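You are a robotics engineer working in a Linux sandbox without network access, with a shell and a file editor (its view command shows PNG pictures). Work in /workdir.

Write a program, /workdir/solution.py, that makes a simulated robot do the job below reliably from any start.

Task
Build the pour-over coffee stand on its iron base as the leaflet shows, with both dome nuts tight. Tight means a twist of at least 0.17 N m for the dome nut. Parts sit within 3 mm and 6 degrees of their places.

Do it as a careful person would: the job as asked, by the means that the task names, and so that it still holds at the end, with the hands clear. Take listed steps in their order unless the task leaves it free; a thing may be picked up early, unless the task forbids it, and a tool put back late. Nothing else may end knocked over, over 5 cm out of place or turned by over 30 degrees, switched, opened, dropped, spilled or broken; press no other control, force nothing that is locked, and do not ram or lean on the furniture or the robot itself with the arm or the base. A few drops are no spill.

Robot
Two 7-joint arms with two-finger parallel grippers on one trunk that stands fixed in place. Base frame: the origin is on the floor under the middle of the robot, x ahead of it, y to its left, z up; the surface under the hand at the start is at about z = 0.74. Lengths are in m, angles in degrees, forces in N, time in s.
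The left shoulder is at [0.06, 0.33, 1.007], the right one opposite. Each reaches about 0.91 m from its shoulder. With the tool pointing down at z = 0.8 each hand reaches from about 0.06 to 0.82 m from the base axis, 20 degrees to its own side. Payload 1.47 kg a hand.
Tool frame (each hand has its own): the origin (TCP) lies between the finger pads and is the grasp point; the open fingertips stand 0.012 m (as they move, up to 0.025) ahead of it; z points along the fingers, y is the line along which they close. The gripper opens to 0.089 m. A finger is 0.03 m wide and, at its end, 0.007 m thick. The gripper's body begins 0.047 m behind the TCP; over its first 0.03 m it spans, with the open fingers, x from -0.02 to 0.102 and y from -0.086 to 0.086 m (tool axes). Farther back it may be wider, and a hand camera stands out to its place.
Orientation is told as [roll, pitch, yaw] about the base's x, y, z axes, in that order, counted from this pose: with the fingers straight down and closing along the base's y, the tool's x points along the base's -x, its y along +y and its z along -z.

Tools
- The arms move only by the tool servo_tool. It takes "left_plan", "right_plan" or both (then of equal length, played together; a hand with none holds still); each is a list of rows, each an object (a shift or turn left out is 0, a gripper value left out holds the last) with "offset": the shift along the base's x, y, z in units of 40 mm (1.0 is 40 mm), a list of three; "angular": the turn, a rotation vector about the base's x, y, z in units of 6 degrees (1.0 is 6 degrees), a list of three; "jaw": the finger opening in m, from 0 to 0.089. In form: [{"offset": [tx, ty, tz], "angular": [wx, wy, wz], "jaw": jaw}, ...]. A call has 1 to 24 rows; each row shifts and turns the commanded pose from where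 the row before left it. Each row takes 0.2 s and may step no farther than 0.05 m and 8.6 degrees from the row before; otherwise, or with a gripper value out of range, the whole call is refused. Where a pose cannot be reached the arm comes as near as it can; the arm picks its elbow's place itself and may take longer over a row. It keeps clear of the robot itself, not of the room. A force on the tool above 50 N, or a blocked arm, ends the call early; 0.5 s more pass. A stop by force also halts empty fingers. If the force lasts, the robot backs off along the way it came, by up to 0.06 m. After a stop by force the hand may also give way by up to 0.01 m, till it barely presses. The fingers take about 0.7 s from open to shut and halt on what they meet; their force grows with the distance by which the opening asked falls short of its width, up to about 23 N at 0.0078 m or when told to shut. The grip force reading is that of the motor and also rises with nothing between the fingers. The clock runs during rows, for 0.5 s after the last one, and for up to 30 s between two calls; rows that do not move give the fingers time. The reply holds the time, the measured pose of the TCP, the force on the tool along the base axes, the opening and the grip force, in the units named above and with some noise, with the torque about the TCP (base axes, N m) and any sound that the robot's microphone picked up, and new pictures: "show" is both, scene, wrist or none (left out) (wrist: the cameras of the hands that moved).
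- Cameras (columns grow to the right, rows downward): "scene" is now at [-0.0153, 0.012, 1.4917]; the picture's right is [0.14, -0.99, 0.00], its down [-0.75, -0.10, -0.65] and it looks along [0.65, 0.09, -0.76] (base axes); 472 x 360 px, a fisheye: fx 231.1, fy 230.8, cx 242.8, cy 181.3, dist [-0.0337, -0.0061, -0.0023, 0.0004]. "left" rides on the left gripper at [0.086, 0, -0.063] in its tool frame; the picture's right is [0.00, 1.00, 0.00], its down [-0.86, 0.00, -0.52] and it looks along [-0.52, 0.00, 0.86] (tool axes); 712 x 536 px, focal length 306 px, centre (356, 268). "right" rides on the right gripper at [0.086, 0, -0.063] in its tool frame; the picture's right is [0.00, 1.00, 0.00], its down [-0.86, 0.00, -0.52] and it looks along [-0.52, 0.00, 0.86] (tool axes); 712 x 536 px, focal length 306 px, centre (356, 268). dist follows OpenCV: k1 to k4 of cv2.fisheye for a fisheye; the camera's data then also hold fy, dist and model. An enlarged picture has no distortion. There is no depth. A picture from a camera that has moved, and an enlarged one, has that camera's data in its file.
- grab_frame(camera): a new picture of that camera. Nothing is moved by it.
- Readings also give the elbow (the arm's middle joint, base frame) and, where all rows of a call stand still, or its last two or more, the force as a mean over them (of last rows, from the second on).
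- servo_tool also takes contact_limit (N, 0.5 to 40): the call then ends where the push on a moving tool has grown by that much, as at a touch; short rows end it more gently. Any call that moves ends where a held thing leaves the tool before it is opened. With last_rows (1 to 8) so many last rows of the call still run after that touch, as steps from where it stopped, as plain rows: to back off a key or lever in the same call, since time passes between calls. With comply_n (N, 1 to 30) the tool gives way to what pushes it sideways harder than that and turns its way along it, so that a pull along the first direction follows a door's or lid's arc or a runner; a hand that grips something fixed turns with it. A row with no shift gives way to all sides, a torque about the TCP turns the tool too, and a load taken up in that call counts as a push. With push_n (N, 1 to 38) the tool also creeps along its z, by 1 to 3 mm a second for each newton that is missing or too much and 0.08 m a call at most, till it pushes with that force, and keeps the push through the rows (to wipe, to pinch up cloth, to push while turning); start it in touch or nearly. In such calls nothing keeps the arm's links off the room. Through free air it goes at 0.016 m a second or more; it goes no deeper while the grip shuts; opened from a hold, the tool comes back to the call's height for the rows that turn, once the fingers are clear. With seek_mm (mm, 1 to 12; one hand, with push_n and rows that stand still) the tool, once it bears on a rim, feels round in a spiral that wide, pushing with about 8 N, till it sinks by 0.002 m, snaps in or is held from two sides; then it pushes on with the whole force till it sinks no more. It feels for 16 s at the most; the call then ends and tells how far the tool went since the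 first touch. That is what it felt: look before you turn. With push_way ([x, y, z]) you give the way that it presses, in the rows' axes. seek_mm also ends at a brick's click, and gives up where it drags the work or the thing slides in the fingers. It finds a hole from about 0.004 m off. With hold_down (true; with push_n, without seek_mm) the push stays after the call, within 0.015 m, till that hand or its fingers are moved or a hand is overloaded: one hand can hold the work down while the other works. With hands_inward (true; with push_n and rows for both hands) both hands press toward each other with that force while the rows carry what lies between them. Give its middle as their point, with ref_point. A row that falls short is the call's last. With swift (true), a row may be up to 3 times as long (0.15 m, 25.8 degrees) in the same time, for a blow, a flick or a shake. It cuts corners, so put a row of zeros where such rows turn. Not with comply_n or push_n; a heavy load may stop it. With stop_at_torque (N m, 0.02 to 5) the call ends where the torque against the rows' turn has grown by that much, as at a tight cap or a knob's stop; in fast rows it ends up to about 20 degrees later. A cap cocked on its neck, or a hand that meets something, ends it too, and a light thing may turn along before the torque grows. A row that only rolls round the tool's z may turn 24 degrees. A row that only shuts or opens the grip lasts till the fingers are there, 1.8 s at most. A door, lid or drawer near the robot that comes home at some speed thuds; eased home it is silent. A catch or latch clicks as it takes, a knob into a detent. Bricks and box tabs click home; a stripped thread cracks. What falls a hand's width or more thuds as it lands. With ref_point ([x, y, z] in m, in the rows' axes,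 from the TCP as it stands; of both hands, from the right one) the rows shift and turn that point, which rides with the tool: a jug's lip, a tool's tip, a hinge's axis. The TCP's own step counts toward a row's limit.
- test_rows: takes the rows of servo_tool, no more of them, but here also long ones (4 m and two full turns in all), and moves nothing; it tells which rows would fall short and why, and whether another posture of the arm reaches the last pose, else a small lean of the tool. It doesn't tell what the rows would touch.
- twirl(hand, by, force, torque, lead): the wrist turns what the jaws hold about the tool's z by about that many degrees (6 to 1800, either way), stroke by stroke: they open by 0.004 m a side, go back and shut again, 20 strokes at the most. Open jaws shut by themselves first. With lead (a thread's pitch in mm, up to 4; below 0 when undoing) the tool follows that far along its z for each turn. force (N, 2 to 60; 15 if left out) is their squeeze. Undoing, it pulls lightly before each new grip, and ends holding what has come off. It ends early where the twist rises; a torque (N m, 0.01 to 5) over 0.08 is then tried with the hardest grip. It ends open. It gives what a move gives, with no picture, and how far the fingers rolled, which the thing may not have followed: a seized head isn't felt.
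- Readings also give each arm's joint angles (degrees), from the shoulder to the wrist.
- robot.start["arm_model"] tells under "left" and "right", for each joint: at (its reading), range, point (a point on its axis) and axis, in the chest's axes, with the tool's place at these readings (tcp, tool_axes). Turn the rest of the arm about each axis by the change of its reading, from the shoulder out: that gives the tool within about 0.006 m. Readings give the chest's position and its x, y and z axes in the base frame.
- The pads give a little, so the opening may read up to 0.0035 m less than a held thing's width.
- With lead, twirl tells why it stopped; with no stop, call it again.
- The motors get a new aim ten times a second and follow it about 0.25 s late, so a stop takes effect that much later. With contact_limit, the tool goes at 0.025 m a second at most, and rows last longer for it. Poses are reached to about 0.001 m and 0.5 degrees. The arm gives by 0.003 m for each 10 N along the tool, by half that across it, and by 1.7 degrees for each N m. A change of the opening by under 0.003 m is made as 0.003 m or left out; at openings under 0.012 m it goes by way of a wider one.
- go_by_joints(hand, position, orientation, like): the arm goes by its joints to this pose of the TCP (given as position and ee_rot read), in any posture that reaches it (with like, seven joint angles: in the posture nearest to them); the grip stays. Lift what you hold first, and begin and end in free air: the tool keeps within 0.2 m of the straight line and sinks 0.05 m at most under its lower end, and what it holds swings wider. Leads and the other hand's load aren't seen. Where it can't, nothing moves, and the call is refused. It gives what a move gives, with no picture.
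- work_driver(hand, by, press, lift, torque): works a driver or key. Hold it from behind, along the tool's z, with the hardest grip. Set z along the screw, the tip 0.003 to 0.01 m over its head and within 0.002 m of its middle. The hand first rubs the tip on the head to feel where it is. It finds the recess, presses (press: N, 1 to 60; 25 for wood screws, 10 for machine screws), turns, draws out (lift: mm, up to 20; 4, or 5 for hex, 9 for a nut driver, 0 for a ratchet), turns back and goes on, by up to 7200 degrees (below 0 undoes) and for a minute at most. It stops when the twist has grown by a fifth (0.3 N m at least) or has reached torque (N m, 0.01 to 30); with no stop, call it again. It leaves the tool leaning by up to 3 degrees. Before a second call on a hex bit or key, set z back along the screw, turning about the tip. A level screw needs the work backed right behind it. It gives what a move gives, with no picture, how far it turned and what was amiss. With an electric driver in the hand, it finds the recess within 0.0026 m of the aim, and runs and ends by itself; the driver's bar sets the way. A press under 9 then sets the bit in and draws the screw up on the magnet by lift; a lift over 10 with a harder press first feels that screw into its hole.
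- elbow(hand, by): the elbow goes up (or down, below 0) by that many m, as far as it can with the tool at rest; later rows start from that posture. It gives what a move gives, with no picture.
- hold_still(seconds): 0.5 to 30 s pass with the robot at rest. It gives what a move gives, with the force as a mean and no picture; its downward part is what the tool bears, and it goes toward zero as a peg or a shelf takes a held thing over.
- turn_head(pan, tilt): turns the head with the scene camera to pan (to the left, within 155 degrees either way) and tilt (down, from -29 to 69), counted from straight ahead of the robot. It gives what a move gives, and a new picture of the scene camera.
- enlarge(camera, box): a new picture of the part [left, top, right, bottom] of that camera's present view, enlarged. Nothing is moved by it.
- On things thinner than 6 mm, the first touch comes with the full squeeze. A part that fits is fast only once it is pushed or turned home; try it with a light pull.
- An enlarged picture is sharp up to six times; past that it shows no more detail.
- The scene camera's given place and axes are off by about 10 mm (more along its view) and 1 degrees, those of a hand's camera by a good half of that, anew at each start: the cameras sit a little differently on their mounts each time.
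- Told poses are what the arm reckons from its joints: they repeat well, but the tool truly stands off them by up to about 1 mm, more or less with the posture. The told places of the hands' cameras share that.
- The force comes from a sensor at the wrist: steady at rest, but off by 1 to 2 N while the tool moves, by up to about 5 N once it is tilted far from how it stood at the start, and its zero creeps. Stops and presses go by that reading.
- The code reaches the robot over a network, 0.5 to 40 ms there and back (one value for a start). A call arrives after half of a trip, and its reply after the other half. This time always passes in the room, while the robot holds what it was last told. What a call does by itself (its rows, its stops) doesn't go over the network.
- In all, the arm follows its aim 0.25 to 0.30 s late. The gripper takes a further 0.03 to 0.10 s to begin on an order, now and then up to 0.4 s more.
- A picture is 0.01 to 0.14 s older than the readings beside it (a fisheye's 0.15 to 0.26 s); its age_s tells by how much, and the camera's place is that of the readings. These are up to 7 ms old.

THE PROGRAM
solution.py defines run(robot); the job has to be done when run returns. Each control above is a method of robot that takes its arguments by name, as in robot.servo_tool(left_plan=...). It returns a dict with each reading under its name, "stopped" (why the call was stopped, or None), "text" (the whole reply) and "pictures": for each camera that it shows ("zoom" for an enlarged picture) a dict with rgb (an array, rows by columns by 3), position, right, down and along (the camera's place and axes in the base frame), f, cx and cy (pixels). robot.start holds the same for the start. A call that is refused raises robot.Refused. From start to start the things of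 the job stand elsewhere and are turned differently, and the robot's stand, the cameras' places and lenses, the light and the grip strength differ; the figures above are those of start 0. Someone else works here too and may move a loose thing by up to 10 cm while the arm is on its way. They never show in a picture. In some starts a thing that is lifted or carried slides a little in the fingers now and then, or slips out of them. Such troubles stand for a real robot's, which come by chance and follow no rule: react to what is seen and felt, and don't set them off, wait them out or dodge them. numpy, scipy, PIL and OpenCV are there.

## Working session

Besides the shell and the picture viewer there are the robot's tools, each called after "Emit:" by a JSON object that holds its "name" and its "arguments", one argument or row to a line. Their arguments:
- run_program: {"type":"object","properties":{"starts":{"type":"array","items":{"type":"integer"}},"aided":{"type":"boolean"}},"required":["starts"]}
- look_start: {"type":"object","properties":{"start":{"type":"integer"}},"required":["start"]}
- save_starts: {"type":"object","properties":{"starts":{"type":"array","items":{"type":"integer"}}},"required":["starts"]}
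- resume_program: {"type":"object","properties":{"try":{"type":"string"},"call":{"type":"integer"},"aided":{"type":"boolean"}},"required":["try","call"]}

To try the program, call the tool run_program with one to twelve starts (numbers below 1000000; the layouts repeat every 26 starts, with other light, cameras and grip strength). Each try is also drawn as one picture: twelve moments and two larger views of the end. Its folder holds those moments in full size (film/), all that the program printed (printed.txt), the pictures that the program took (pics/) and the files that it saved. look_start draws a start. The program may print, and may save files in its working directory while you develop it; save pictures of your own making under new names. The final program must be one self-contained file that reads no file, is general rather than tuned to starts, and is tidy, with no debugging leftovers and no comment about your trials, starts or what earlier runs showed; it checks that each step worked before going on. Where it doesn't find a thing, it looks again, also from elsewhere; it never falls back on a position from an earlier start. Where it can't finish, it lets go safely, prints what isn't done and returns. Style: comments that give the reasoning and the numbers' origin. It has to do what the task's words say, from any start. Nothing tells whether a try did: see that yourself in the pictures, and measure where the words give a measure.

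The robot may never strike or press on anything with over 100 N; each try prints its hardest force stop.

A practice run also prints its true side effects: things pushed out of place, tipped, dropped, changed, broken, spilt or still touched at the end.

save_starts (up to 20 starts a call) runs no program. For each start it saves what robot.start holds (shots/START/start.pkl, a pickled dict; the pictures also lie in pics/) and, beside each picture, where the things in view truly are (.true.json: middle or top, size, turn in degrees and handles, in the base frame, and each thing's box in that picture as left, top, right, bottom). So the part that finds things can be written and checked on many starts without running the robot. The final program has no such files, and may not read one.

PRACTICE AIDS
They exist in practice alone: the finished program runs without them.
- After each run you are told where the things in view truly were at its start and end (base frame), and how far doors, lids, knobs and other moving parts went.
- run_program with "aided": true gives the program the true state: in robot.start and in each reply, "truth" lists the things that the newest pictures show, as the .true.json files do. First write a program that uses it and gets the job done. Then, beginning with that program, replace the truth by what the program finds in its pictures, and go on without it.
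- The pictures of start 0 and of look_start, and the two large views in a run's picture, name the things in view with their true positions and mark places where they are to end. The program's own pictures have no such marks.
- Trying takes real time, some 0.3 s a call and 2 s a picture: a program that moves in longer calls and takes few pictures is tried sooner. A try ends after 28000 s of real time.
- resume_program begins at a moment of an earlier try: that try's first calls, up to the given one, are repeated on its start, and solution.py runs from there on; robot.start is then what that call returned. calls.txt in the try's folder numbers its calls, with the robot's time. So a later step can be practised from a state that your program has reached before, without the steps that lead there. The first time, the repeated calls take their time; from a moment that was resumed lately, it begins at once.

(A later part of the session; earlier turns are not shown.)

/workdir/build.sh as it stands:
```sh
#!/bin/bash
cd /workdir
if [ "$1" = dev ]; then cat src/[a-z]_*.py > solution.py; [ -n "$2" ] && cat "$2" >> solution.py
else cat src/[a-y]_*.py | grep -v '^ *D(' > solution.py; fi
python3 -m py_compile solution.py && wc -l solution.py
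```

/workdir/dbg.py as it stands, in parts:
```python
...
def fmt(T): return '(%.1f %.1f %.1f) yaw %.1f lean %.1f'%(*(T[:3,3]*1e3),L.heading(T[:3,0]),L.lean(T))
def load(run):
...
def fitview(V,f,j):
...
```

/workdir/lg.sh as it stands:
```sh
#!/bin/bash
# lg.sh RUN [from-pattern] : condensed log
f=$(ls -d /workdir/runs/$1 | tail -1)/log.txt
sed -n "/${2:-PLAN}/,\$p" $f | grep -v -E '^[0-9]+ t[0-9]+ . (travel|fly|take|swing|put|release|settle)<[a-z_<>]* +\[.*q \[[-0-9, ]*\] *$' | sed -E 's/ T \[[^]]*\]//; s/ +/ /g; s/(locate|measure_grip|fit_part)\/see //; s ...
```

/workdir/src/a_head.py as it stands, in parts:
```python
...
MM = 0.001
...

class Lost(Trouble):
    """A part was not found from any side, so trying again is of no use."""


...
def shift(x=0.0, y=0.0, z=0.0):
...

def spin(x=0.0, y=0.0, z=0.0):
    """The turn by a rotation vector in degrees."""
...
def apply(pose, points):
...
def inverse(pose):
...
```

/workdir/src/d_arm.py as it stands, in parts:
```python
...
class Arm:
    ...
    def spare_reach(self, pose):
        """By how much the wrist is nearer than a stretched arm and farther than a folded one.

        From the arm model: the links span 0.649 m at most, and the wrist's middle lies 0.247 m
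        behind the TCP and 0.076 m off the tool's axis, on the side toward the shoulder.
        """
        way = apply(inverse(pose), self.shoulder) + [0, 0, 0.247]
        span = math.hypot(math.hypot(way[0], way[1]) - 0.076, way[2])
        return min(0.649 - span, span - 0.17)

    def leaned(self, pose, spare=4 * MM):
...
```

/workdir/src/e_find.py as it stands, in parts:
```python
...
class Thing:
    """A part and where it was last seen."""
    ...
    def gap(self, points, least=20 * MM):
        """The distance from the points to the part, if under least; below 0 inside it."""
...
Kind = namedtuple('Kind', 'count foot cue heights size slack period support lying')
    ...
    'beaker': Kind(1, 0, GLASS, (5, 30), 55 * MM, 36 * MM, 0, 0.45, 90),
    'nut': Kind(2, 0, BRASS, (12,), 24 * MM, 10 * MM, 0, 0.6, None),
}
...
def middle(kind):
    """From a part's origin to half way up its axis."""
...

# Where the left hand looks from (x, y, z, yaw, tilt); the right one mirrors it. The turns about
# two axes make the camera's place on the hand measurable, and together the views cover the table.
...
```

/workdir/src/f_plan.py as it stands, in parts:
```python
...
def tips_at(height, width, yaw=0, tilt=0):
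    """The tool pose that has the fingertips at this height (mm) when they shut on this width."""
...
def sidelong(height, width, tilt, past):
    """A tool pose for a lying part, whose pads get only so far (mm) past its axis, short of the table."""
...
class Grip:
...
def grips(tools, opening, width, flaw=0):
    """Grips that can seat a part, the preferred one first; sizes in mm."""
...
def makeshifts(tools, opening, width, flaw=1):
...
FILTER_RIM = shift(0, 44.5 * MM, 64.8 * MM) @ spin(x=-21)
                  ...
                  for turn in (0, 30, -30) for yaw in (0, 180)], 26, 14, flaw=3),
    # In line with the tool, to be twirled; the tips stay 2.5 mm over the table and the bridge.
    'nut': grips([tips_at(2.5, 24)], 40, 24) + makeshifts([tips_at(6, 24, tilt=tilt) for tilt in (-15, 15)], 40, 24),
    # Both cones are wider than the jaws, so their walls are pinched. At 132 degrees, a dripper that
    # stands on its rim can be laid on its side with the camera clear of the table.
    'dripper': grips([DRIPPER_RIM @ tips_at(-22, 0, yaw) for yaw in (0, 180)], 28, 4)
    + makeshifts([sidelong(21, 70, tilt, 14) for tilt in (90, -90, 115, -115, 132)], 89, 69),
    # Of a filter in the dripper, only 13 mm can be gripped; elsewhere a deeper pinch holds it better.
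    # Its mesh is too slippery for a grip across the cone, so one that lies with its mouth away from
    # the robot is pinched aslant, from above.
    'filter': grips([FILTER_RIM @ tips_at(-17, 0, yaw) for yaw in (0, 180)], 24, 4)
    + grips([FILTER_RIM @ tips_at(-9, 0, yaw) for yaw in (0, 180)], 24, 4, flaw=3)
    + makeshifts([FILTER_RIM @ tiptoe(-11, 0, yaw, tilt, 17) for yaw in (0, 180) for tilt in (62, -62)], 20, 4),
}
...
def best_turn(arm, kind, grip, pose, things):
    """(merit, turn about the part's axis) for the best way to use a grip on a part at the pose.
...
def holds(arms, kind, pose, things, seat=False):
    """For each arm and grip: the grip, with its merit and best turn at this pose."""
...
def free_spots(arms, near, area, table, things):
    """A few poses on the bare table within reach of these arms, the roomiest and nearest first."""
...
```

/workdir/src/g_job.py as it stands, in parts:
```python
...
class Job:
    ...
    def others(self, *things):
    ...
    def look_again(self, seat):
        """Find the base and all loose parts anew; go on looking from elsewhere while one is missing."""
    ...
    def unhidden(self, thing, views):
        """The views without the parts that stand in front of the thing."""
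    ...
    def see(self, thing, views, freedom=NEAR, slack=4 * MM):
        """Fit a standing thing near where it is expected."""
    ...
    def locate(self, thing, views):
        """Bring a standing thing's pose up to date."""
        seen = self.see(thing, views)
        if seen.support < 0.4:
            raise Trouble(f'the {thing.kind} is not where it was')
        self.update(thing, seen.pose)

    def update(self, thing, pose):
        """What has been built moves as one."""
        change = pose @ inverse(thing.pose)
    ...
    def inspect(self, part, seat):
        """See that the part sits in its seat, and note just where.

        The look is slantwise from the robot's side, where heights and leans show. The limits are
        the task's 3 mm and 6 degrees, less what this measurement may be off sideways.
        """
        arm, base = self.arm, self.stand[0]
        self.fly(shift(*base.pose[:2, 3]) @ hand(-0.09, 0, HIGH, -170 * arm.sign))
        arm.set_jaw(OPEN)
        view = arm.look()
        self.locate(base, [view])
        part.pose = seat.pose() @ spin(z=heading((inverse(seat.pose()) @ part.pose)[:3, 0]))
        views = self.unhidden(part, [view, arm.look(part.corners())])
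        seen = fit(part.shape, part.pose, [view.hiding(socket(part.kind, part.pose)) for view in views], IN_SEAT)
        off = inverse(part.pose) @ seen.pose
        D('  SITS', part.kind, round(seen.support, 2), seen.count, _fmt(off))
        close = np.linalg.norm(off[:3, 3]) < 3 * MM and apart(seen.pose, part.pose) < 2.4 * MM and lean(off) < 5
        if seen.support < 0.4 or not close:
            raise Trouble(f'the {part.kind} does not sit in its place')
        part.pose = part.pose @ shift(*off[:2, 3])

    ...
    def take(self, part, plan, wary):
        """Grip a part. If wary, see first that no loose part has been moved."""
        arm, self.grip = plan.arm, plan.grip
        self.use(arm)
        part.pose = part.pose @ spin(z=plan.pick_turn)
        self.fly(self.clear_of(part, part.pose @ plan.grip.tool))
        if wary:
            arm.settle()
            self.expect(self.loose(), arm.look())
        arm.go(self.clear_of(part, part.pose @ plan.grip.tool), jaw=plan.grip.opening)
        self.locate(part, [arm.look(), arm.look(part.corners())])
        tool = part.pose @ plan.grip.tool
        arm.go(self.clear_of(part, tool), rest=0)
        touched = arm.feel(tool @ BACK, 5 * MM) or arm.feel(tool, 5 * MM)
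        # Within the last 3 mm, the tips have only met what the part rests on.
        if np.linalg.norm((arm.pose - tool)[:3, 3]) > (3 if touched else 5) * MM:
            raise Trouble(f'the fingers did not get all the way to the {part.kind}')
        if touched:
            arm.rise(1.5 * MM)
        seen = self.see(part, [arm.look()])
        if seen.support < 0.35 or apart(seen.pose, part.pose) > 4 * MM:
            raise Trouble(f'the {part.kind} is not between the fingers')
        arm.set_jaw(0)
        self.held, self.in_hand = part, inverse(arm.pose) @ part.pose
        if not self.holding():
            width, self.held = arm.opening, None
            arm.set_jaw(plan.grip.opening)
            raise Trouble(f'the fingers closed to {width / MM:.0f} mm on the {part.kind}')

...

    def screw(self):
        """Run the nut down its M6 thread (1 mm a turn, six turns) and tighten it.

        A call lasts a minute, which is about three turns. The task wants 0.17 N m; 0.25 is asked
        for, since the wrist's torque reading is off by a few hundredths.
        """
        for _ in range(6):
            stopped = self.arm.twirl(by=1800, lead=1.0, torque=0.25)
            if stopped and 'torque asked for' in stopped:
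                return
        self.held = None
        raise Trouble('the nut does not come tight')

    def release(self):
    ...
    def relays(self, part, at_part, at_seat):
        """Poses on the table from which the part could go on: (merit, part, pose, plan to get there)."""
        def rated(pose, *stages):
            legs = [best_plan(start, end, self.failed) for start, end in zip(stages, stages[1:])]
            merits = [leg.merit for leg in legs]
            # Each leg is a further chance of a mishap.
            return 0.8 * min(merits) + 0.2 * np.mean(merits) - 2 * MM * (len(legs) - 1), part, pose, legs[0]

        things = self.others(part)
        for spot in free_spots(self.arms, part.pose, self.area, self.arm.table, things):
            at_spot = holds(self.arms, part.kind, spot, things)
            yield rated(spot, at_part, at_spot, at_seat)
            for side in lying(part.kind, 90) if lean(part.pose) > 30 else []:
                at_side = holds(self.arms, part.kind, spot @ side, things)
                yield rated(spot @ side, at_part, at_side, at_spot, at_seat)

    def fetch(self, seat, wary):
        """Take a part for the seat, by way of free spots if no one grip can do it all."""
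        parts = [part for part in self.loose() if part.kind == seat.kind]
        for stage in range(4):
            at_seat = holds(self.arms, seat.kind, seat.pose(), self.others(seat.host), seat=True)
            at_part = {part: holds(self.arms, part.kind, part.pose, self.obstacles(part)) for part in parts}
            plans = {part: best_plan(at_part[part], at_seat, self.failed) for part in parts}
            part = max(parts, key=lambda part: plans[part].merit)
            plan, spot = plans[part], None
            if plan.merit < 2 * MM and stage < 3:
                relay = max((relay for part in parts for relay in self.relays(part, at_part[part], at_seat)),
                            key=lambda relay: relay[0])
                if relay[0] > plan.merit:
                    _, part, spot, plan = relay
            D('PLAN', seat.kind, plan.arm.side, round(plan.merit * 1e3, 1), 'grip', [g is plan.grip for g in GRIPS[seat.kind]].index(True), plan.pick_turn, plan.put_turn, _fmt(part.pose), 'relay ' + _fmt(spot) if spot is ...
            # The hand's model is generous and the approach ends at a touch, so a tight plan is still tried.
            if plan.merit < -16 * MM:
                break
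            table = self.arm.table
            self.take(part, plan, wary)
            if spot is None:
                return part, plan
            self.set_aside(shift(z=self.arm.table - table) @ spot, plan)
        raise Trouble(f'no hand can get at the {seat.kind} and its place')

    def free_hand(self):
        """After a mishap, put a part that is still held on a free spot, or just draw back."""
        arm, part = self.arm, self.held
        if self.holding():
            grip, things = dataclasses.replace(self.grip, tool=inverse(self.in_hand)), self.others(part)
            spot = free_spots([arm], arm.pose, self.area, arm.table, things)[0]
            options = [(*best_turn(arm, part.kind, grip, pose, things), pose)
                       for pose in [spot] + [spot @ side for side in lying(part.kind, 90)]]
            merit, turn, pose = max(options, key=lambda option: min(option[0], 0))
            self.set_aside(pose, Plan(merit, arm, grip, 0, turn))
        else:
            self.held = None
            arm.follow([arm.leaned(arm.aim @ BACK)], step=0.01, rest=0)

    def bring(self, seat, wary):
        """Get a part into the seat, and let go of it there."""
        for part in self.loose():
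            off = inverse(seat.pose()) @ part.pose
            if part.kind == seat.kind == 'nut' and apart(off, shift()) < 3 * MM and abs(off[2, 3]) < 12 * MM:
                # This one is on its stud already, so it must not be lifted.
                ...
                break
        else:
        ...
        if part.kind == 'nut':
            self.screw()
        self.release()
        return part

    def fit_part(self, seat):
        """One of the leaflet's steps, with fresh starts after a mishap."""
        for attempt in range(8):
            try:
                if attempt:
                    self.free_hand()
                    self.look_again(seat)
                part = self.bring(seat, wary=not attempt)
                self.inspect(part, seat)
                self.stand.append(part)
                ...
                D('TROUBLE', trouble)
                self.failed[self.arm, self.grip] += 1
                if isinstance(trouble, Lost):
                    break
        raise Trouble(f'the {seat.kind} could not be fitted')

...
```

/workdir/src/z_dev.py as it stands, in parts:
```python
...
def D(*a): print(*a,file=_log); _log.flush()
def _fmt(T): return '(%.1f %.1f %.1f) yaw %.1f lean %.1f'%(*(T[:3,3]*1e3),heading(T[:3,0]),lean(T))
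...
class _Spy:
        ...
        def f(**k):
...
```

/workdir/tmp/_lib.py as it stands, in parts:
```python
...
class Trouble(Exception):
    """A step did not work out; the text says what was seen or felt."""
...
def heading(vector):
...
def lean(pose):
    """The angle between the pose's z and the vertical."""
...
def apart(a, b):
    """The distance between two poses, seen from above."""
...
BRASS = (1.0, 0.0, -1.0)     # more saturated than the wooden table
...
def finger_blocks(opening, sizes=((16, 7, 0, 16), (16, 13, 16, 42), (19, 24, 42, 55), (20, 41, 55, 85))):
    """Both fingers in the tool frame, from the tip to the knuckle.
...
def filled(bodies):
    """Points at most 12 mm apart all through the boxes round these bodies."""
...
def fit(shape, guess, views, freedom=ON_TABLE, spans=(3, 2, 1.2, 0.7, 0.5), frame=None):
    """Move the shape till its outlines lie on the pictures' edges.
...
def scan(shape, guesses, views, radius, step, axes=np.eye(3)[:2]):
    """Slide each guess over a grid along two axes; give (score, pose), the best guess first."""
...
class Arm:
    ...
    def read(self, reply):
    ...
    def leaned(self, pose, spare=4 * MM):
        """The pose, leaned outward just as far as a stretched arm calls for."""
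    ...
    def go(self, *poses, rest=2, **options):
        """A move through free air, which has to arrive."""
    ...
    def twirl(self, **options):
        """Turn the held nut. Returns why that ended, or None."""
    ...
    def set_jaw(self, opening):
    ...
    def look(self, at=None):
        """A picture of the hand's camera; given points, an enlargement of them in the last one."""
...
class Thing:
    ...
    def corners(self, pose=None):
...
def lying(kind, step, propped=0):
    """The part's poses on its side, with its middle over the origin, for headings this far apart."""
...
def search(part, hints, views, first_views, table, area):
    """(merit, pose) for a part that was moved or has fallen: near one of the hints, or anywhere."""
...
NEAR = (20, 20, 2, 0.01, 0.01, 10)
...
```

```bash
cd /workdir && grep -h "twirl<" runs/0[12]*/log.txt runs/03*/log.txt | sed -E 's/^.*q \[[-0-9, ]*\] //; s/-?[0-9]+(\.[0-9]+)?/N/g' | sort | uniq -c | sort -rn | cut -c1-420 | head; echo; grep -h -B1 -A0 "take/see nut" runs/0[23]*/log.txt | grep -o "take/see nut.*sup [0-9.]*" | awk '{print $NF}' | sort -n | awk '{a[NR]=$1} END{print NR,a[1],a[2],a[3],a[int(NR/10)],a[int(NR/2)]}';  grep -h "locate/see nut" runs/0[23]*/log.txt | grep -o "sup [0-9.]*" | awk '{print $NF}' | sort -n | tr '\n' ' '; echo; grep -n "locate/see nut" runs/033_start10/log.txt | cut -c1-200; W=250 ./lg.sh 033_start5 'PLAN nut right' | head -40
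```

```text
     67  ['fingers rolled: N', 'strokes: N']
     15 STOP the twist at the wrist rose to the torque asked for ['fingers rolled: N', 'strokes: N', 'stopped: the twist at the wrist rose to the torque asked for']
      3 STOP the jaws are shut, and hold nothing ['fingers rolled: N', 'strokes: N', 'stopped: the jaws are shut, and hold nothing']
      1 STOP the grip shut on nothing ['fingers rolled: N', 'strokes: N', 'stopped: the grip shut on nothing']

38 0.77 0.83 0.88 0.88 1.00
0.00 0.23 0.23 0.24 0.24 0.25 0.26 0.27 0.68 0.69 0.75 0.80 0.81 0.81 0.82 0.82 0.85 0.85 0.85 0.85 0.85 0.86 0.86 0.86 0.86 0.88 0.88 0.88 0.89 0.89 0.89 0.89 0.90 0.90 0.91 0.91 0.91 0.91 0.91 0.91 0.93 0.93 0.93 0.93 0.95 0.96 
209:  fit#60 locate/see nut v[45, 46] sup 0.86 n 209 moved [-0.8  0.1 -0.9] (581.9 176.8 739.1) yaw -15.3 lean 0.0
236:  fit#67 locate/see nut v[50, 51] sup 0.00 n 220 moved [0. 0. 0.] (413.6 10.7 739.1) yaw 45.0 lean 0.0
405:  fit#202 locate/see nut v[64, 65] sup 0.89 n 219 moved [-0.6 -0.1 -0.2] (458.3 97.0 740.2) yaw 1.3 lean 0.0
442:  fit#211 locate/see nut v[72, 73] sup 0.93 n 208 moved [ 0.3 -0.2  0.5] (689.8 166.9 740.0) yaw -76.9 lean 0.0
617:  fit#346 locate/see nut v[87, 88] sup 0.27 n 211 moved [-0.7 -0.3 -0.2] (739.9 216.8 745.6) yaw -32.4 lean 0.0
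655:  fit#351 locate/see nut v[101, 102] sup 0.23 n 209 moved [-0.7 -0.4 -0.4] (740.0 216.8 745.5) yaw -31.9 lean 0.0
693:  fit#356 locate/see nut v[115, 116] sup 0.25 n 209 moved [-0.6 -0.4 -0.2] (740.1 216.6 745.8) yaw -31.7 lean 0.0
731:  fit#361 locate/see nut v[129, 130] sup 0.24 n 209 moved [-0.3  0.2 -0. ] (740.3 216.4 746.0) yaw -31.7 lean 0.0
769:  fit#366 locate/see nut v[143, 144] sup 0.24 n 208 moved [-0.5 -0.5 -0.3] (740.2 216.7 745.8) yaw -31.3 lean 0.0
807:  fit#371 locate/see nut v[157, 158] sup 0.23 n 207 moved [-0.6 -0.4 -0.8] (740.0 216.6 745.3) yaw -32.0 lean 0.0
845:  fit#376 locate/see nut v[171, 172] sup 0.26 n 208 moved [-0.7 -0.4 -0.1] (740.0 216.7 745.9) yaw -32.1 lean 0.0
PLAN nut right 10.4 grip 0 45 105 (411.0 19.1 740.4) yaw -0.1 lean 0.0 
184 t268 R _sv<settle [410.8, 19.2, 1019.8] F [0.2, 0.4, 0.5] jaw 88.9/0 q [57, 3, -13, 104, 0, 72, 0] 
 fit#55 expect/see dripper v[46] sup 0.96 n 184 moved [0.2 0.5 0.3] (452.3 -229.9 740.2) yaw -0.3 lean 0.0
 fit#56 expect/see filter v[46] sup 1.00 n 104 moved [-0.2 0.4 -0.2] (618.5 -271.8 739.6) yaw 0.7 lean 0.0
 fit#57 expect/see nut v[46] sup 1.00 n 42 moved [-0.2 0.2 -0.1] (503.3 128.2 740.2) yaw -0.2 lean 0.0
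 fit#58 expect/see nut v[46] sup 1.00 n 30 moved [ 0.3 0.3 -0. ] (411.2 19.4 740.4) yaw 44.9 lean 0.0
186 t270 R _sv<take [411.2, 19.3, 801.5] F [-0.5, 0.9, 0.2] jaw 40.3/0 q [54, 19, -9, 122, 4, 39, -3] 
 fit#59 nut v[47, 48] sup 0.93 n 206 moved [0.8 0.2 0.7] (411.7 19.3 741.1) yaw 43.2 lean 0.0
189 t271 R _sv<take [411.3, 19.1, 802.9] F [-0.7, 0.7, 0.2] jaw 40.3/0 q [54, 19, -10, 122, 5, 39, -1] 
190 t272 R _sv<feel  [411.4, 19.4, 793.8] F [-0.5, 0.7, 0.3] jaw 40.3/0 q [54, 20, -9, 122, 5, 37, -2] 
191 t274 R _sv<feel  [411.4, 19.2, 768.4] F [-0.4, 0.7, 0.8] jaw 40.3/0 q [53, 23, -9, 122, 6, 34, -2] 
 fit#60 take/see nut v[49] sup 1.00 n 43 moved [-0.1 -0.3 -0.3] (411.7 19.0 740.8) yaw 43.2 lean 0.0
193 t276 R _sv<set_jaw [411.4, 19.2, 768.5] F [-0.1, 0.5, 0.7] jaw 24.4/21 q [53, 23, -9, 122, 6, 34, -2] 
194 t277 R _sv<travel [411.8, 19.7, 800.3] F [-0.2, 0.6, -0.5] jaw 24.4/20 q [54, 19, -9, 122, 4, 38, -1] 
195 t279 R _sv<travel [411.1, 19.3, 927.4] F [-0.4, 0.6, -0.6] jaw 23.7/21 q [53, 7, -9, 115, 1, 58, 0] 
196 t283 R _sv<travel [644.3, -149.6, 928.0] F [0.0, 0.6, -0.2] jaw 23.7/21 q [33, 31, -21, 82, 11, 68, -8] 
197 t284 R _sv<travel [643.9, -149.6, 927.7] F [-0.2, 0.6, 0.0] jaw 23.7/20 q [33, 31, -21, 83, 11, 68, -8] 
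 fit#61 put/measure_grip nut v[50, 51] sup 0.97 n 76 moved [-0.9 -0.1 -0.6] (643.3 -149.7 899.7) yaw 18.5 lean 2.4
 GRIP [ 0.2 -0.2 0.6] [ 0. -2.2 -0. ]
 fit#62 bridge v[50, 51] sup 0.98 n 350 moved [ 1. -0.2 1. ] (664.4 -65.7 866.4) yaw -87.2 lean 0.0
200 t286 R _sv<put [667.4, -142.4, 929.2] F [-0.2, 0.5, -0.3] jaw 23.7/21 q [32, 34, -21, 78, 12, 67, -8] 
201 t290 R _sv<feel  [668.0, -141.5, 908.7] F [-0.2, 0.3, 0.5] jaw 23.7/21 q [32, 35, -20, 80, 13, 64, -8] STOP touch18 
 left True True 6.32 [0.34 0.3 ]
202 t353 R twirl<screw {'by': 1800, 'lead': 1.0, 'torque': 0.25} [666.5, -142.1, 910.1] F [-0.3, 0.3, 0.1] jaw 37.2/0 q [39, 36, -30, 80, 19, 65, 168] ['fingers rolled: 1080.0', 'strokes: 7']
203 t414 R twirl<screw {'by': 1800, 'lead': 1.0, 'torque': 0.25} [665.0, -141.5, 910.2] F [-0.5, 0.5, 0.8] jaw 36.4/0 q [35, 34, -24, 81, 14, 63, 161] ['fingers rolled: 890.0', 'strokes: 6']
204 t441 R twirl<screw {'by': 1800, 'lead': 1.0, 'torque': 0.25} [666.7, -142.0, 919.8] F [-0.2, 1.2, 0.9] jaw 0.0/17 q [12, 32, 7, 80, -4, 64, -7] STOP the grip shut on nothing ['fingers rolled: 180.0', 'strokes: 2', 'stopped: the grip shut on nothi
205 t443 R twirl<screw {'by': 1800, 'lead': 1.0, 'torque': 0.25} [666.8, -141.9, 919.8] F [-0.2, 1.0, 0.4] jaw 0.0/17 q [12, 32, 7, 80, -4, 64, -7] STOP the jaws are shut, and hold nothing ['fingers rolled: 0.0', 'strokes: 0', 'stopped: the jaws are 
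206 t445 R twirl<screw {'by': 1800, 'lead': 1.0, 'torque': 0.25} [666.8, -141.9, 919.8] F [-0.2, 1.2, 0.5] jaw 0.0/18 q [12, 32, 7, 80, -4, 64, -7] STOP the jaws are shut, and hold nothing ['fingers rolled: 0.0', 'strokes: 0', 'stopped: the jaws are 
207 t447 R twirl<screw {'by': 1800, 'lead': 1.0, 'torque': 0.25} [666.8, -141.9, 919.8] F [-0.3, 0.8, 0.2] jaw 0.0/17 q [12, 32, 7, 80, -4, 64, -7] STOP the jaws are shut, and hold nothing ['fingers rolled: 0.0', 'strokes: 0', 'stopped: the jaws are 
TROUBLE the nut does not come tight
208 t449 R _sv<free_hand [665.9, -141.8, 944.6] F [-0.5, 0.5, 0.4] jaw 0.0/17 q [12, 31, 7, 78, -4, 67, -7] 
209 t450 R _sv<fly [665.4, -141.2, 1018.8] F [-0.9, 0.4, -0.2] jaw 0.0/18 q [12, 31, 7, 66, -4, 79, -8] 
211 t455 R _sv<set_jaw [620.1, -220.3, 1019.9] F [-0.7, 0.5, 0.1] jaw 88.9/0 q [-3, 19, 18, 84, -6, 77, -150] 
214 t458 R _sv<set_jaw [619.6, -59.7, 1020.0] F [-0.4, 0.5, 0.2] jaw 88.9/0 q [24, 31, 2, 65, -1, 83, -63] 
217 t462 R _sv<set_jaw [620.2, -160.1, 1020.0] F [-0.5, 0.6, 0.2] jaw 88.9/0 q [18, 21, -2, 79, 0, 78, 16] 
220 t464 R _sv<set_jaw [729.9, -19.6, 1020.1] F [-1.0, -1.2, 0.6] jaw 88.9/0 q [33, 31, -6, 77, -19, 41, 39] 
223 t467 R _sv<set_jaw [719.6, -219.5, 1019.8] F [-1.0, -1.1, 0.4] jaw 88.9/0 q [-15, 17, 29, 101, -28, 30, 30] 
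226 t470 R _sv<set_jaw [520.2, -139.8, 1019.8] F [-0.7, -0.2, 0.6] jaw 88.9/0 q [29, -11, -3, 128, -17, 41, 36] 
230 t477 L _sv<set_jaw [620.4, 220.0, 1020.1] F [0.1, 0.2, 0.3] jaw 88.9/0 q [-2, 19, 16, 84, -5, 77, -150] 
233 t480 L _sv<set_jaw [619.6, 59.8, 1019.9] F [0.3, 0.3, 0.3] jaw 88.9/0 q [23, 31, 3, 65, -1, 83, -63] 
```

```bash
cd /workdir && for f in runs/019*/log.txt runs/02*/log.txt runs/03*/log.txt; do python3 - $f <<'EOF'
import sys,re
L=open(sys.argv[1]).read().split('\n'); 
for i,l in enumerate(L):
    if l.startswith('  left') and i+1<len(L) and "twirl<screw {'by': 1800" in L[i+1]:
        p=lambda s:[float(x) for x in re.search(r'\[([-0-9., ]+)\] F',s).group(1).split(',')]
        z0=p(L[i-1]); out=[]; j=i+1
        while 'twirl<' in L[j]:
            q=p(L[j]); out.append('(%.1f %.1f %.1f) %s j%s q7=%s'%(q[0]-z0[0],q[1]-z0[1],q[2]-z0[2],re.search(r'rolled: ([0-9]+)',L[j]).group(1),re.search(r'jaw ([0-9]+)',L[j]).group(1),re.search(r'q \[.* (-?[0-9]+)\]',L[j]).group(1))); j+=1
        print(sys.argv[1][5:16],L[i+1].split()[2],'togo',l.split()[3],'q7',re.search(r'q \[.* (-?[0-9]+)\]',L[i-1]).group(1),' | '.join(out[:4]))
EOF
done
```

```text
019_start2/ R togo 7.03 q7 -7 (-1.1 -0.4 -2.9) 1080 j37 q7=166 | (-1.6 0.7 -4.7) 890 j37 q7=157 | (-2.3 0.5 -4.4) 183 j36 q7=16
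019_start2/ L togo 7.62 q7 9 (-0.1 0.3 -4.4) 1080 j38 q7=-162 | (-0.7 0.1 -7.1) 900 j38 q7=-162 | (0.4 -0.1 -7.4) 206 j38 q7=21
019_start3/ R togo 6.36 q7 4 (-2.7 1.2 -1.6) 1070 j38 q7=168 | (-5.4 1.1 -2.4) 890 j36 q7=160 | (-3.6 0.4 -2.1) 259 j36 q7=15
019_start3/ L togo 7.57 q7 9 (2.7 -1.1 -2.7) 1080 j37 q7=-159 | (2.3 -1.0 -5.2) 900 j37 q7=-160 | (1.9 -0.1 -6.0) 213 j36 q7=71
019_start7/ R togo 6.59 q7 2 (-1.3 0.8 -1.9) 1070 j37 q7=167 | (-3.3 1.3 -3.4) 890 j37 q7=159 | (-3.0 -0.4 -2.6) 228 j36 q7=-14
019_start7/ L togo 6.97 q7 -6 (-1.2 0.0 -3.0) 1060 j37 q7=-154 | (0.0 -0.2 -5.1) 910 j37 q7=-163 | (-0.8 0.1 -6.8) 228 j36 q7=0
019_start9/ L togo 7.57 q7 7 (0.6 -1.7 -2.0) 1080 j37 q7=-161 | (0.3 -1.9 -3.2) 900 j37 q7=-162 | (1.0 -0.3 -4.4) 229 j38 q7=-3
019_start9/ L togo 6.97 q7 14 (-2.8 2.3 -1.5) 1090 j36 q7=-168 | (-2.6 3.2 -1.4) 890 j36 q7=-160 | (-2.9 1.8 -2.2) 183 j36 q7=-10
033_start10 R togo 6.66 q7 8 (-2.0 0.8 -2.1) 1060 j38 q7=162 | (-2.0 1.6 -3.7) 900 j37 q7=162 | (-1.7 0.1 -3.9) 237 j37 q7=-3
033_start2/ R togo 7.04 q7 -8 (-3.1 -0.9 -1.7) 1080 j36 q7=166 | (-4.9 -0.2 -2.4) 890 j36 q7=157 | (-4.6 0.7 -1.9) 213 j37 q7=-32
033_start2/ L togo 7.95 q7 9 (0.1 -0.3 -4.1) 1080 j38 q7=-161 | (-0.9 0.6 -7.8) 900 j38 q7=-161 | (-0.1 -0.2 -7.8) 207 j38 q7=16
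033_start5/ R togo 6.32 q7 -8 (-1.5 -0.6 1.4) 1080 j37 q7=168 | (-3.0 0.0 1.5) 890 j36 q7=161 | (-1.3 -0.5 11.1) 180 j0 q7=-7 | (-1.2 -0.4 11.1) 0 j0 q7=-7
033_start5/ L togo 7.89 q7 3 (0.6 -2.0 -2.6) 1070 j37 q7=-159 | (0.3 -0.7 -3.1) 900 j37 q7=-160 | (0.8 -0.9 -3.1) 227 j36 q7=13
033_start6/ R togo 7.51 q7 0 (1.5 0.0 -1.9) 1070 j36 q7=163 | (1.7 0.8 -3.1) 900 j36 q7=163 | (0.5 0.1 -3.3) 228 j36 q7=-7
033_start6/ L togo 7.05 q7 0 (-1.5 0.4 -2.8) 1070 j38 q7=-159 | (-0.6 -0.1 -4.9) 900 j38 q7=-159 | (-0.9 0.2 -6.1) 228 j36 q7=-1
```

```bash
cd /workdir && python3 - <<'EOF'
def sub(p,a,b):
    s=open(p).read(); assert s.count(a)==1,(p,a,s.count(a)); open(p,'w').write(s.replace(a,b))
sub('src/a_head.py','''class Lost(Trouble):''','''class Askew(Trouble):
    """A part is not as it should be, but it was seen clearly and need not be searched for."""


class Lost(Trouble):''')
# other arm
sub('src/d_arm.py','''        """By how much the wrist is nearer than a stretched arm and farther than a folded one.

        From the arm model: the links span 0.649 m at most, and the wrist's middle lies 0.247 m
        behind the TCP and 0.076 m off the tool's axis, on the side toward the shoulder.
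        """
        way = apply(inverse(pose), self.shoulder) + [0, 0, 0.247]
        span = math.hypot(math.hypot(way[0], way[1]) - 0.076, way[2])
        return min(0.649 - span, span - 0.17)
''','''        """The wrist's margin to a stretched arm, a folded one, and the other arm's shoulder.

        From the arm model: the links span 0.649 m at most, and the wrist's middle lies 0.247 m
        behind the TCP and 0.076 m off the tool's axis, on the side toward the shoulder. The robot
        keeps it about 0.3 m from the other shoulder.
        """
        way, other = apply(inverse(pose), [self.shoulder, self.shoulder * [1, -1, 1]]) + [0, 0, 0.247]
        span = math.hypot(math.hypot(way[0], way[1]) - 0.076, way[2])
        return min(0.649 - span, span - 0.17, np.linalg.norm(other) - 0.32)
''')
# nut
sub('src/e_find.py',"'nut': Kind(2, 0, BRASS, (12,), 24 * MM, 10 * MM, 0, 0.6, None),","'nut': Kind(2, 0, BRASS, (12,), 24 * MM, 10 * MM, 0, 0.6, 90),")
sub('src/e_find.py','''# Where the left hand looks from''','''def tumbled(nut, views):
    """The best fit near a nut's last place: on its foot, on its side, or tipped onto its dome."""
    half = middle('nut')
    guesses = [shift(*(nut.pose @ half)[:3, 3]) @ spin(z=yaw) @ spin(y=angle) @ inverse(half)
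               for angle in (0, 90, 130) for yaw in range(0, 360 if angle else 1, 20)]
    fits = [fit(nut.shape, guess, views, NEAR, frame=shift(*(guess @ half)[:3, 3]))
            for _, guess in scan(nut.shape, guesses, views, 8 * MM, MM)[:6]]
    return max(fits, key=lambda seen: seen.support)


# Where the left hand looks from''')
sub('src/f_plan.py','''    # In line with the tool, to be twirled; the tips stay 2.5 mm over the table and the bridge.
    'nut': grips([tips_at(2.5, 24)], 40, 24) + makeshifts([tips_at(6, 24, tilt=tilt) for tilt in (-15, 15)], 40, 24),
''','''    # In line with the tool, to be twirled; the tips stay 2.5 mm over the table and the bridge.
    'nut': grips([tips_at(2.5, 24)], 40, 24)
    + makeshifts([tips_at(6, 24, tilt=tilt) for tilt in (-15, 15)]
                 + [sidelong(6, 24, tilt, 10.5) for tilt in (55, 90, -90, 125)], 40, 24),
''')
sub('src/f_plan.py','''    # Of a filter in the dripper, only 13 mm can be gripped; elsewhere a deeper pinch holds it better.
    # Its mesh is too slippery for a grip across the cone, so one that lies with its mouth away from
    # the robot is pinched aslant, from above.
    'filter': grips([FILTER_RIM @ tips_at(-17, 0, yaw) for yaw in (0, 180)], 24, 4)
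    + grips([FILTER_RIM @ tips_at(-9, 0, yaw) for yaw in (0, 180)], 24, 4, flaw=3)
''','''    # The filter stands 15 mm out of the dripper, so the pinch can be no deeper than that. Its mesh
    # is too slippery for a grip across the cone, so one that lies with its mouth away from the
    # robot is pinched aslant, from above.
    'filter': grips([FILTER_RIM @ tips_at(-12, 0, yaw) for yaw in (0, 180)], 24, 4)
''')
EOF
cat > tmp/t19.py <<'EOF'
import sys; sys.path.insert(0,'/workdir')
from dbg import *
from lib import *
for d in (9,11,12,13,14):
  for op in(24,20,14):
    g=Grip(FILTER_RIM@tips_at(-d,0),op*MM,4*MM,0,False); dr=Thing('dripper',shift(z=-16.5*MM))
    outer=lambda o:filled(finger_blocks(o)); 
    print(d,op,'shut %.1f'%(dr.gap(apply(g.tool,filled(finger_blocks(2*MM))[filled(finger_blocks(2*MM))[:,1]<0]))*1e3),'%.1f'%(dr.gap(apply(g.tool,filled(finger_blocks(2*MM))[filled(finger_blocks(2*MM))[:,1]>0]))*1e3), 'lowest z rel dripper rim: shut %.1f open %.1f'%tuple((apply(g.tool,np.vstack(finger_blocks(o)))[:,2].min()+16.5*MM-65.4*MM)*1e3 for o in(2*MM,op*MM)))
EOF
python3 tmp/t19.py; grep -h "^  left" runs/032*/log.txt | tail -5; grep -h -A12 "PLAN filter" runs/025*/printed.txt | head -3
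```

```text
9 24 shut 4.5 7.7 lowest z rel dripper rim: shut 4.5 open 0.1
9 20 shut 4.5 7.7 lowest z rel dripper rim: shut 4.5 open 0.7
9 14 shut 4.5 7.7 lowest z rel dripper rim: shut 4.5 open 1.8
11 24 shut 2.6 5.8 lowest z rel dripper rim: shut 2.6 open -1.8
11 20 shut 2.6 5.8 lowest z rel dripper rim: shut 2.6 open -1.1
11 14 shut 2.6 5.8 lowest z rel dripper rim: shut 2.6 open -0.0
12 24 shut 1.7 4.9 lowest z rel dripper rim: shut 1.7 open -2.7
12 20 shut 1.7 4.9 lowest z rel dripper rim: shut 1.7 open -2.1
12 14 shut 1.7 4.9 lowest z rel dripper rim: shut 1.7 open -1.0
13 24 shut 1.3 4.0 lowest z rel dripper rim: shut 0.8 open -3.7
13 20 shut 1.3 4.0 lowest z rel dripper rim: shut 0.8 open -3.0
13 14 shut 1.3 4.0 lowest z rel dripper rim: shut 0.8 open -1.9
14 24 shut 1.2 3.0 lowest z rel dripper rim: shut -0.2 open -4.6
14 20 shut 1.2 3.0 lowest z rel dripper rim: shut -0.2 open -3.9
14 14 shut 1.2 3.0 lowest z rel dripper rim: shut -0.2 open -2.8
```

```bash
cd /workdir && python3 - <<'EOF'
def sub(p,a,b):
    s=open(p).read(); assert s.count(a)==1,(p,a,s.count(a)); open(p,'w').write(s.replace(a,b))
sub('src/f_plan.py','''    # The filter stands 15 mm out of the dripper, so the pinch can be no deeper than that. Its mesh
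    # is too slippery for a grip across the cone, so one that lies with its mouth away from the
    # robot is pinched aslant, from above.
''','''    # The pinch is as deep as keeps the outer finger 2 mm off the dripper's rim. The mesh is too
    # slippery for a grip across the cone, so a filter that lies with its mouth away from the robot
    # is pinched aslant, from above.
''')
g='src/g_job.py'
sub(g,'''        if seen.support < 0.4 or not close:
            raise Trouble(f'the {part.kind} does not sit in its place')
''','''        if seen.support < 0.4:
            raise Trouble(f'the {part.kind} is not seen in its place')
        if not close:
            part.pose = seen.pose
            raise Askew(f'the {part.kind} does not sit right')
''')
sub(g,'''        self.locate(part, [arm.look(), arm.look(part.corners())])
        tool = part.pose @ plan.grip.tool
''','''        views = [arm.look(), arm.look(part.corners())]
        if part.kind == 'nut':  # only so close a look tells which way up it is
            seen = tumbled(part, self.unhidden(part, views))
            D('  TUMBLED', round(seen.support, 2), _fmt(seen.pose))
            if seen.support > max(0.6, self.see(part, views).support + 0.15):
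                part.pose = seen.pose
                raise Askew('the nut does not rest as it seemed from afar')
        self.locate(part, views)
        tool = part.pose @ plan.grip.tool
''')
sub(g,'''    def screw(self):
        """Run the nut down its M6 thread (1 mm a turn, six turns) and tighten it.

        A call lasts a minute, which is about three turns. The task wants 0.17 N m; 0.25 is asked
        for, since the wrist's torque reading is off by a few hundredths.
        """
        for _ in range(6):
            stopped = self.arm.twirl(by=1800, lead=1.0, torque=0.25)
            if stopped and 'torque asked for' in stopped:
                return
        self.held = None
        raise Trouble('the nut does not come tight')
''','''    def screw(self, seat):
        """Run the nut down its M6 thread (1 mm a turn, six turns) and tighten it.

        The task wants 0.17 N m; 0.25 is asked for, since the wrist's torque reading is off by a few
        hundredths. The hand creeps by up to 0.5 mm a stroke and would ride off the knurl, so after
        every few strokes it is set back onto the stud's axis, with its tips 4 mm over the bridge.
        """
        arm = self.arm
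        home = shift(*(arm.pose @ self.in_hand)[:2, 3], seat.pose()[2, 3]) @ tips_at(4, 24)
        for _ in range(10):
            stopped = arm.twirl(by=600, lead=1.0, torque=0.25)
            if stopped:
                break
            arm.go(arm.leaned(home @ spin(z=heading((inverse(home) @ arm.pose)[:3, 0]))), step=0.01)
        if 'torque asked for' not in (stopped or ''):
            self.held = None
            arm.set_jaw(self.grip.opening)
            raise Trouble('the nut does not come tight')
''')
sub(g,"            self.screw()\n","            self.screw(seat)\n")
sub(g,'''        things = self.others(part)
        for spot in free_spots(self.arms, part.pose, self.area, self.arm.table, things):
            at_spot = holds(self.arms, part.kind, spot, things)
            yield rated(spot, at_part, at_spot, at_seat)
            for side in lying(part.kind, 90) if lean(part.pose) > 30 else []:
''','''        things, fallen = self.others(part), lean(part.pose) > 30
        # A nut is so short that the fingers which stand it up reach past its foot; it drops that far.
        drop = shift(z=8 * MM if fallen and part.kind == 'nut' else 0)
        for spot in free_spots(self.arms, part.pose, self.area, self.arm.table, things):
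            at_spot = holds(self.arms, part.kind, drop @ spot, things)
            yield rated(spot, at_part, at_spot, at_seat)
            for side in lying(part.kind, 90) if fallen else []:
''')
sub(g,'''            at_seat = holds(self.arms, seat.kind, seat.pose(), self.others(seat.host), seat=True)
''','''            at_seat = holds(self.arms, seat.kind, seat.pose(), self.others(seat.host, *in_seat), seat=True)
''')
sub(g,'''        for stage in range(4):
            at_seat''','''        for stage in range(4):
            in_seat = [part for part in parts if apart(part.pose, seat.pose()) < 10 * MM]
            at_seat''')
sub(g,'''            spot = free_spots([arm], arm.pose, self.area, arm.table, things)[0]
            options = [(*best_turn(arm, part.kind, grip, pose, things), pose)
                       for pose in [spot] + [spot @ side for side in lying(part.kind, 90)]]
''','''            spots = free_spots([arm], arm.pose, self.area, arm.table, things)
            poses = spots + [spot @ side for spot in spots for side in lying(part.kind, 90)]
            options = [(*best_turn(arm, part.kind, grip, pose, things), pose) for pose in poses]
''')
sub(g,'''        for attempt in range(8):
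            try:
                if attempt:
                    self.free_hand()
                    self.look_again(seat)
                part = self.bring(seat, wary=not attempt)
''','''        mishap = None
        for _ in range(10):
            try:
                if mishap and not isinstance(mishap, Askew):
                    self.free_hand()
                    self.look_again(seat)
                part = self.bring(seat, wary=not mishap)
''')
sub(g,'''                self.failed[self.arm, self.grip] += 1
                if isinstance(trouble, Lost):
''','''                self.failed[self.arm, self.grip] += 1
                mishap = trouble
                if isinstance(mishap, Lost):
''')
EOF
./build.sh
cat > tmp/t20.py <<'EOF'
import sys; sys.path.insert(0,'/workdir')
from dbg import *
from lib import *
import time
for run in sys.argv[1:]:
    V,F=load(run)
    for line in open(f'runs/{run}/log.txt'):
        if 'locate/see nut' in line:
            n=int(line.split('#')[1].split()[0]); f=F[n]; views=[fitview(V,f,j) for j in range(len(f[4]))]
            t=time.time(); s=tumbled(Thing('nut',f[3]),views)
            print(run,n,line.split('sup ')[1][:4],'->',round(s.support,2),s.count,fmt(s.pose),round(heading(s.pose[:3,2])),'%.1fs'%(time.time()-t))
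EOF
python3 tmp/t20.py 033_start10 033_start5 033_start2 033_start6
```

```text
1595 solution.py
033_start10 60 0.86 -> 0.88 209 (581.9 176.9 739.0) yaw 0.4 lean 0.0 -76 0.1s
033_start10 67 0.00 -> 0.0 228 (409.1 11.4 756.4) yaw 160.0 lean 130.0 -20 0.1s
033_start10 202 0.89 -> 0.94 218 (458.3 97.0 740.1) yaw 0.8 lean 0.0 24 0.1s
033_start10 211 0.93 -> 0.93 209 (689.7 166.9 740.0) yaw -1.2 lean 0.0 -18 0.1s
033_start10 346 0.27 -> 0.92 209 (746.1 221.8 754.1) yaw 56.2 lean 90.0 -126 0.1s
033_start10 351 0.23 -> 0.9 207 (746.2 221.9 754.2) yaw 61.6 lean 90.0 -127 0.1s
033_start10 356 0.25 -> 0.91 208 (746.2 221.8 754.3) yaw 56.1 lean 90.0 -127 0.1s
033_start10 361 0.24 -> 0.91 207 (746.2 221.7 754.1) yaw 56.0 lean 90.0 -127 0.1s
033_start10 366 0.24 -> 0.91 207 (746.2 221.9 754.1) yaw 46.5 lean 90.0 -127 0.1s
033_start10 371 0.23 -> 0.91 205 (746.3 221.7 754.4) yaw 44.8 lean 90.0 -127 0.1s
033_start10 376 0.26 -> 0.9 207 (746.3 221.7 754.4) yaw 56.5 lean 90.0 -127 0.1s
033_start5 59 0.93 -> 0.95 206 (411.8 19.3 741.1) yaw -1.9 lean 0.0 50 0.1s
033_start5 197 0.81 -> 0.64 211 (678.0 -138.6 884.8) yaw 19.3 lean 90.0 -166 0.1s
033_start5 204 0.85 -> 0.89 210 (502.8 127.7 741.1) yaw -1.7 lean 0.0 -10 0.1s
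033_start2 57 0.93 -> 0.92 206 (566.0 224.5 740.1) yaw 0.7 lean 0.0 2 0.1s
033_start2 64 0.68 -> 0.61 202 (408.3 104.5 747.8) yaw -103.6 lean 90.0 64 0.1s
033_start2 73 0.88 -> 0.89 209 (675.7 201.1 740.6) yaw 1.4 lean 0.0 -3 0.1s
033_start6 57 0.85 -> 0.71 202 (552.7 167.7 754.4) yaw 57.2 lean 130.0 -123 0.1s
033_start6 66 0.96 -> 0.96 204 (713.8 141.7 740.2) yaw 1.7 lean 0.0 20 0.1s
```

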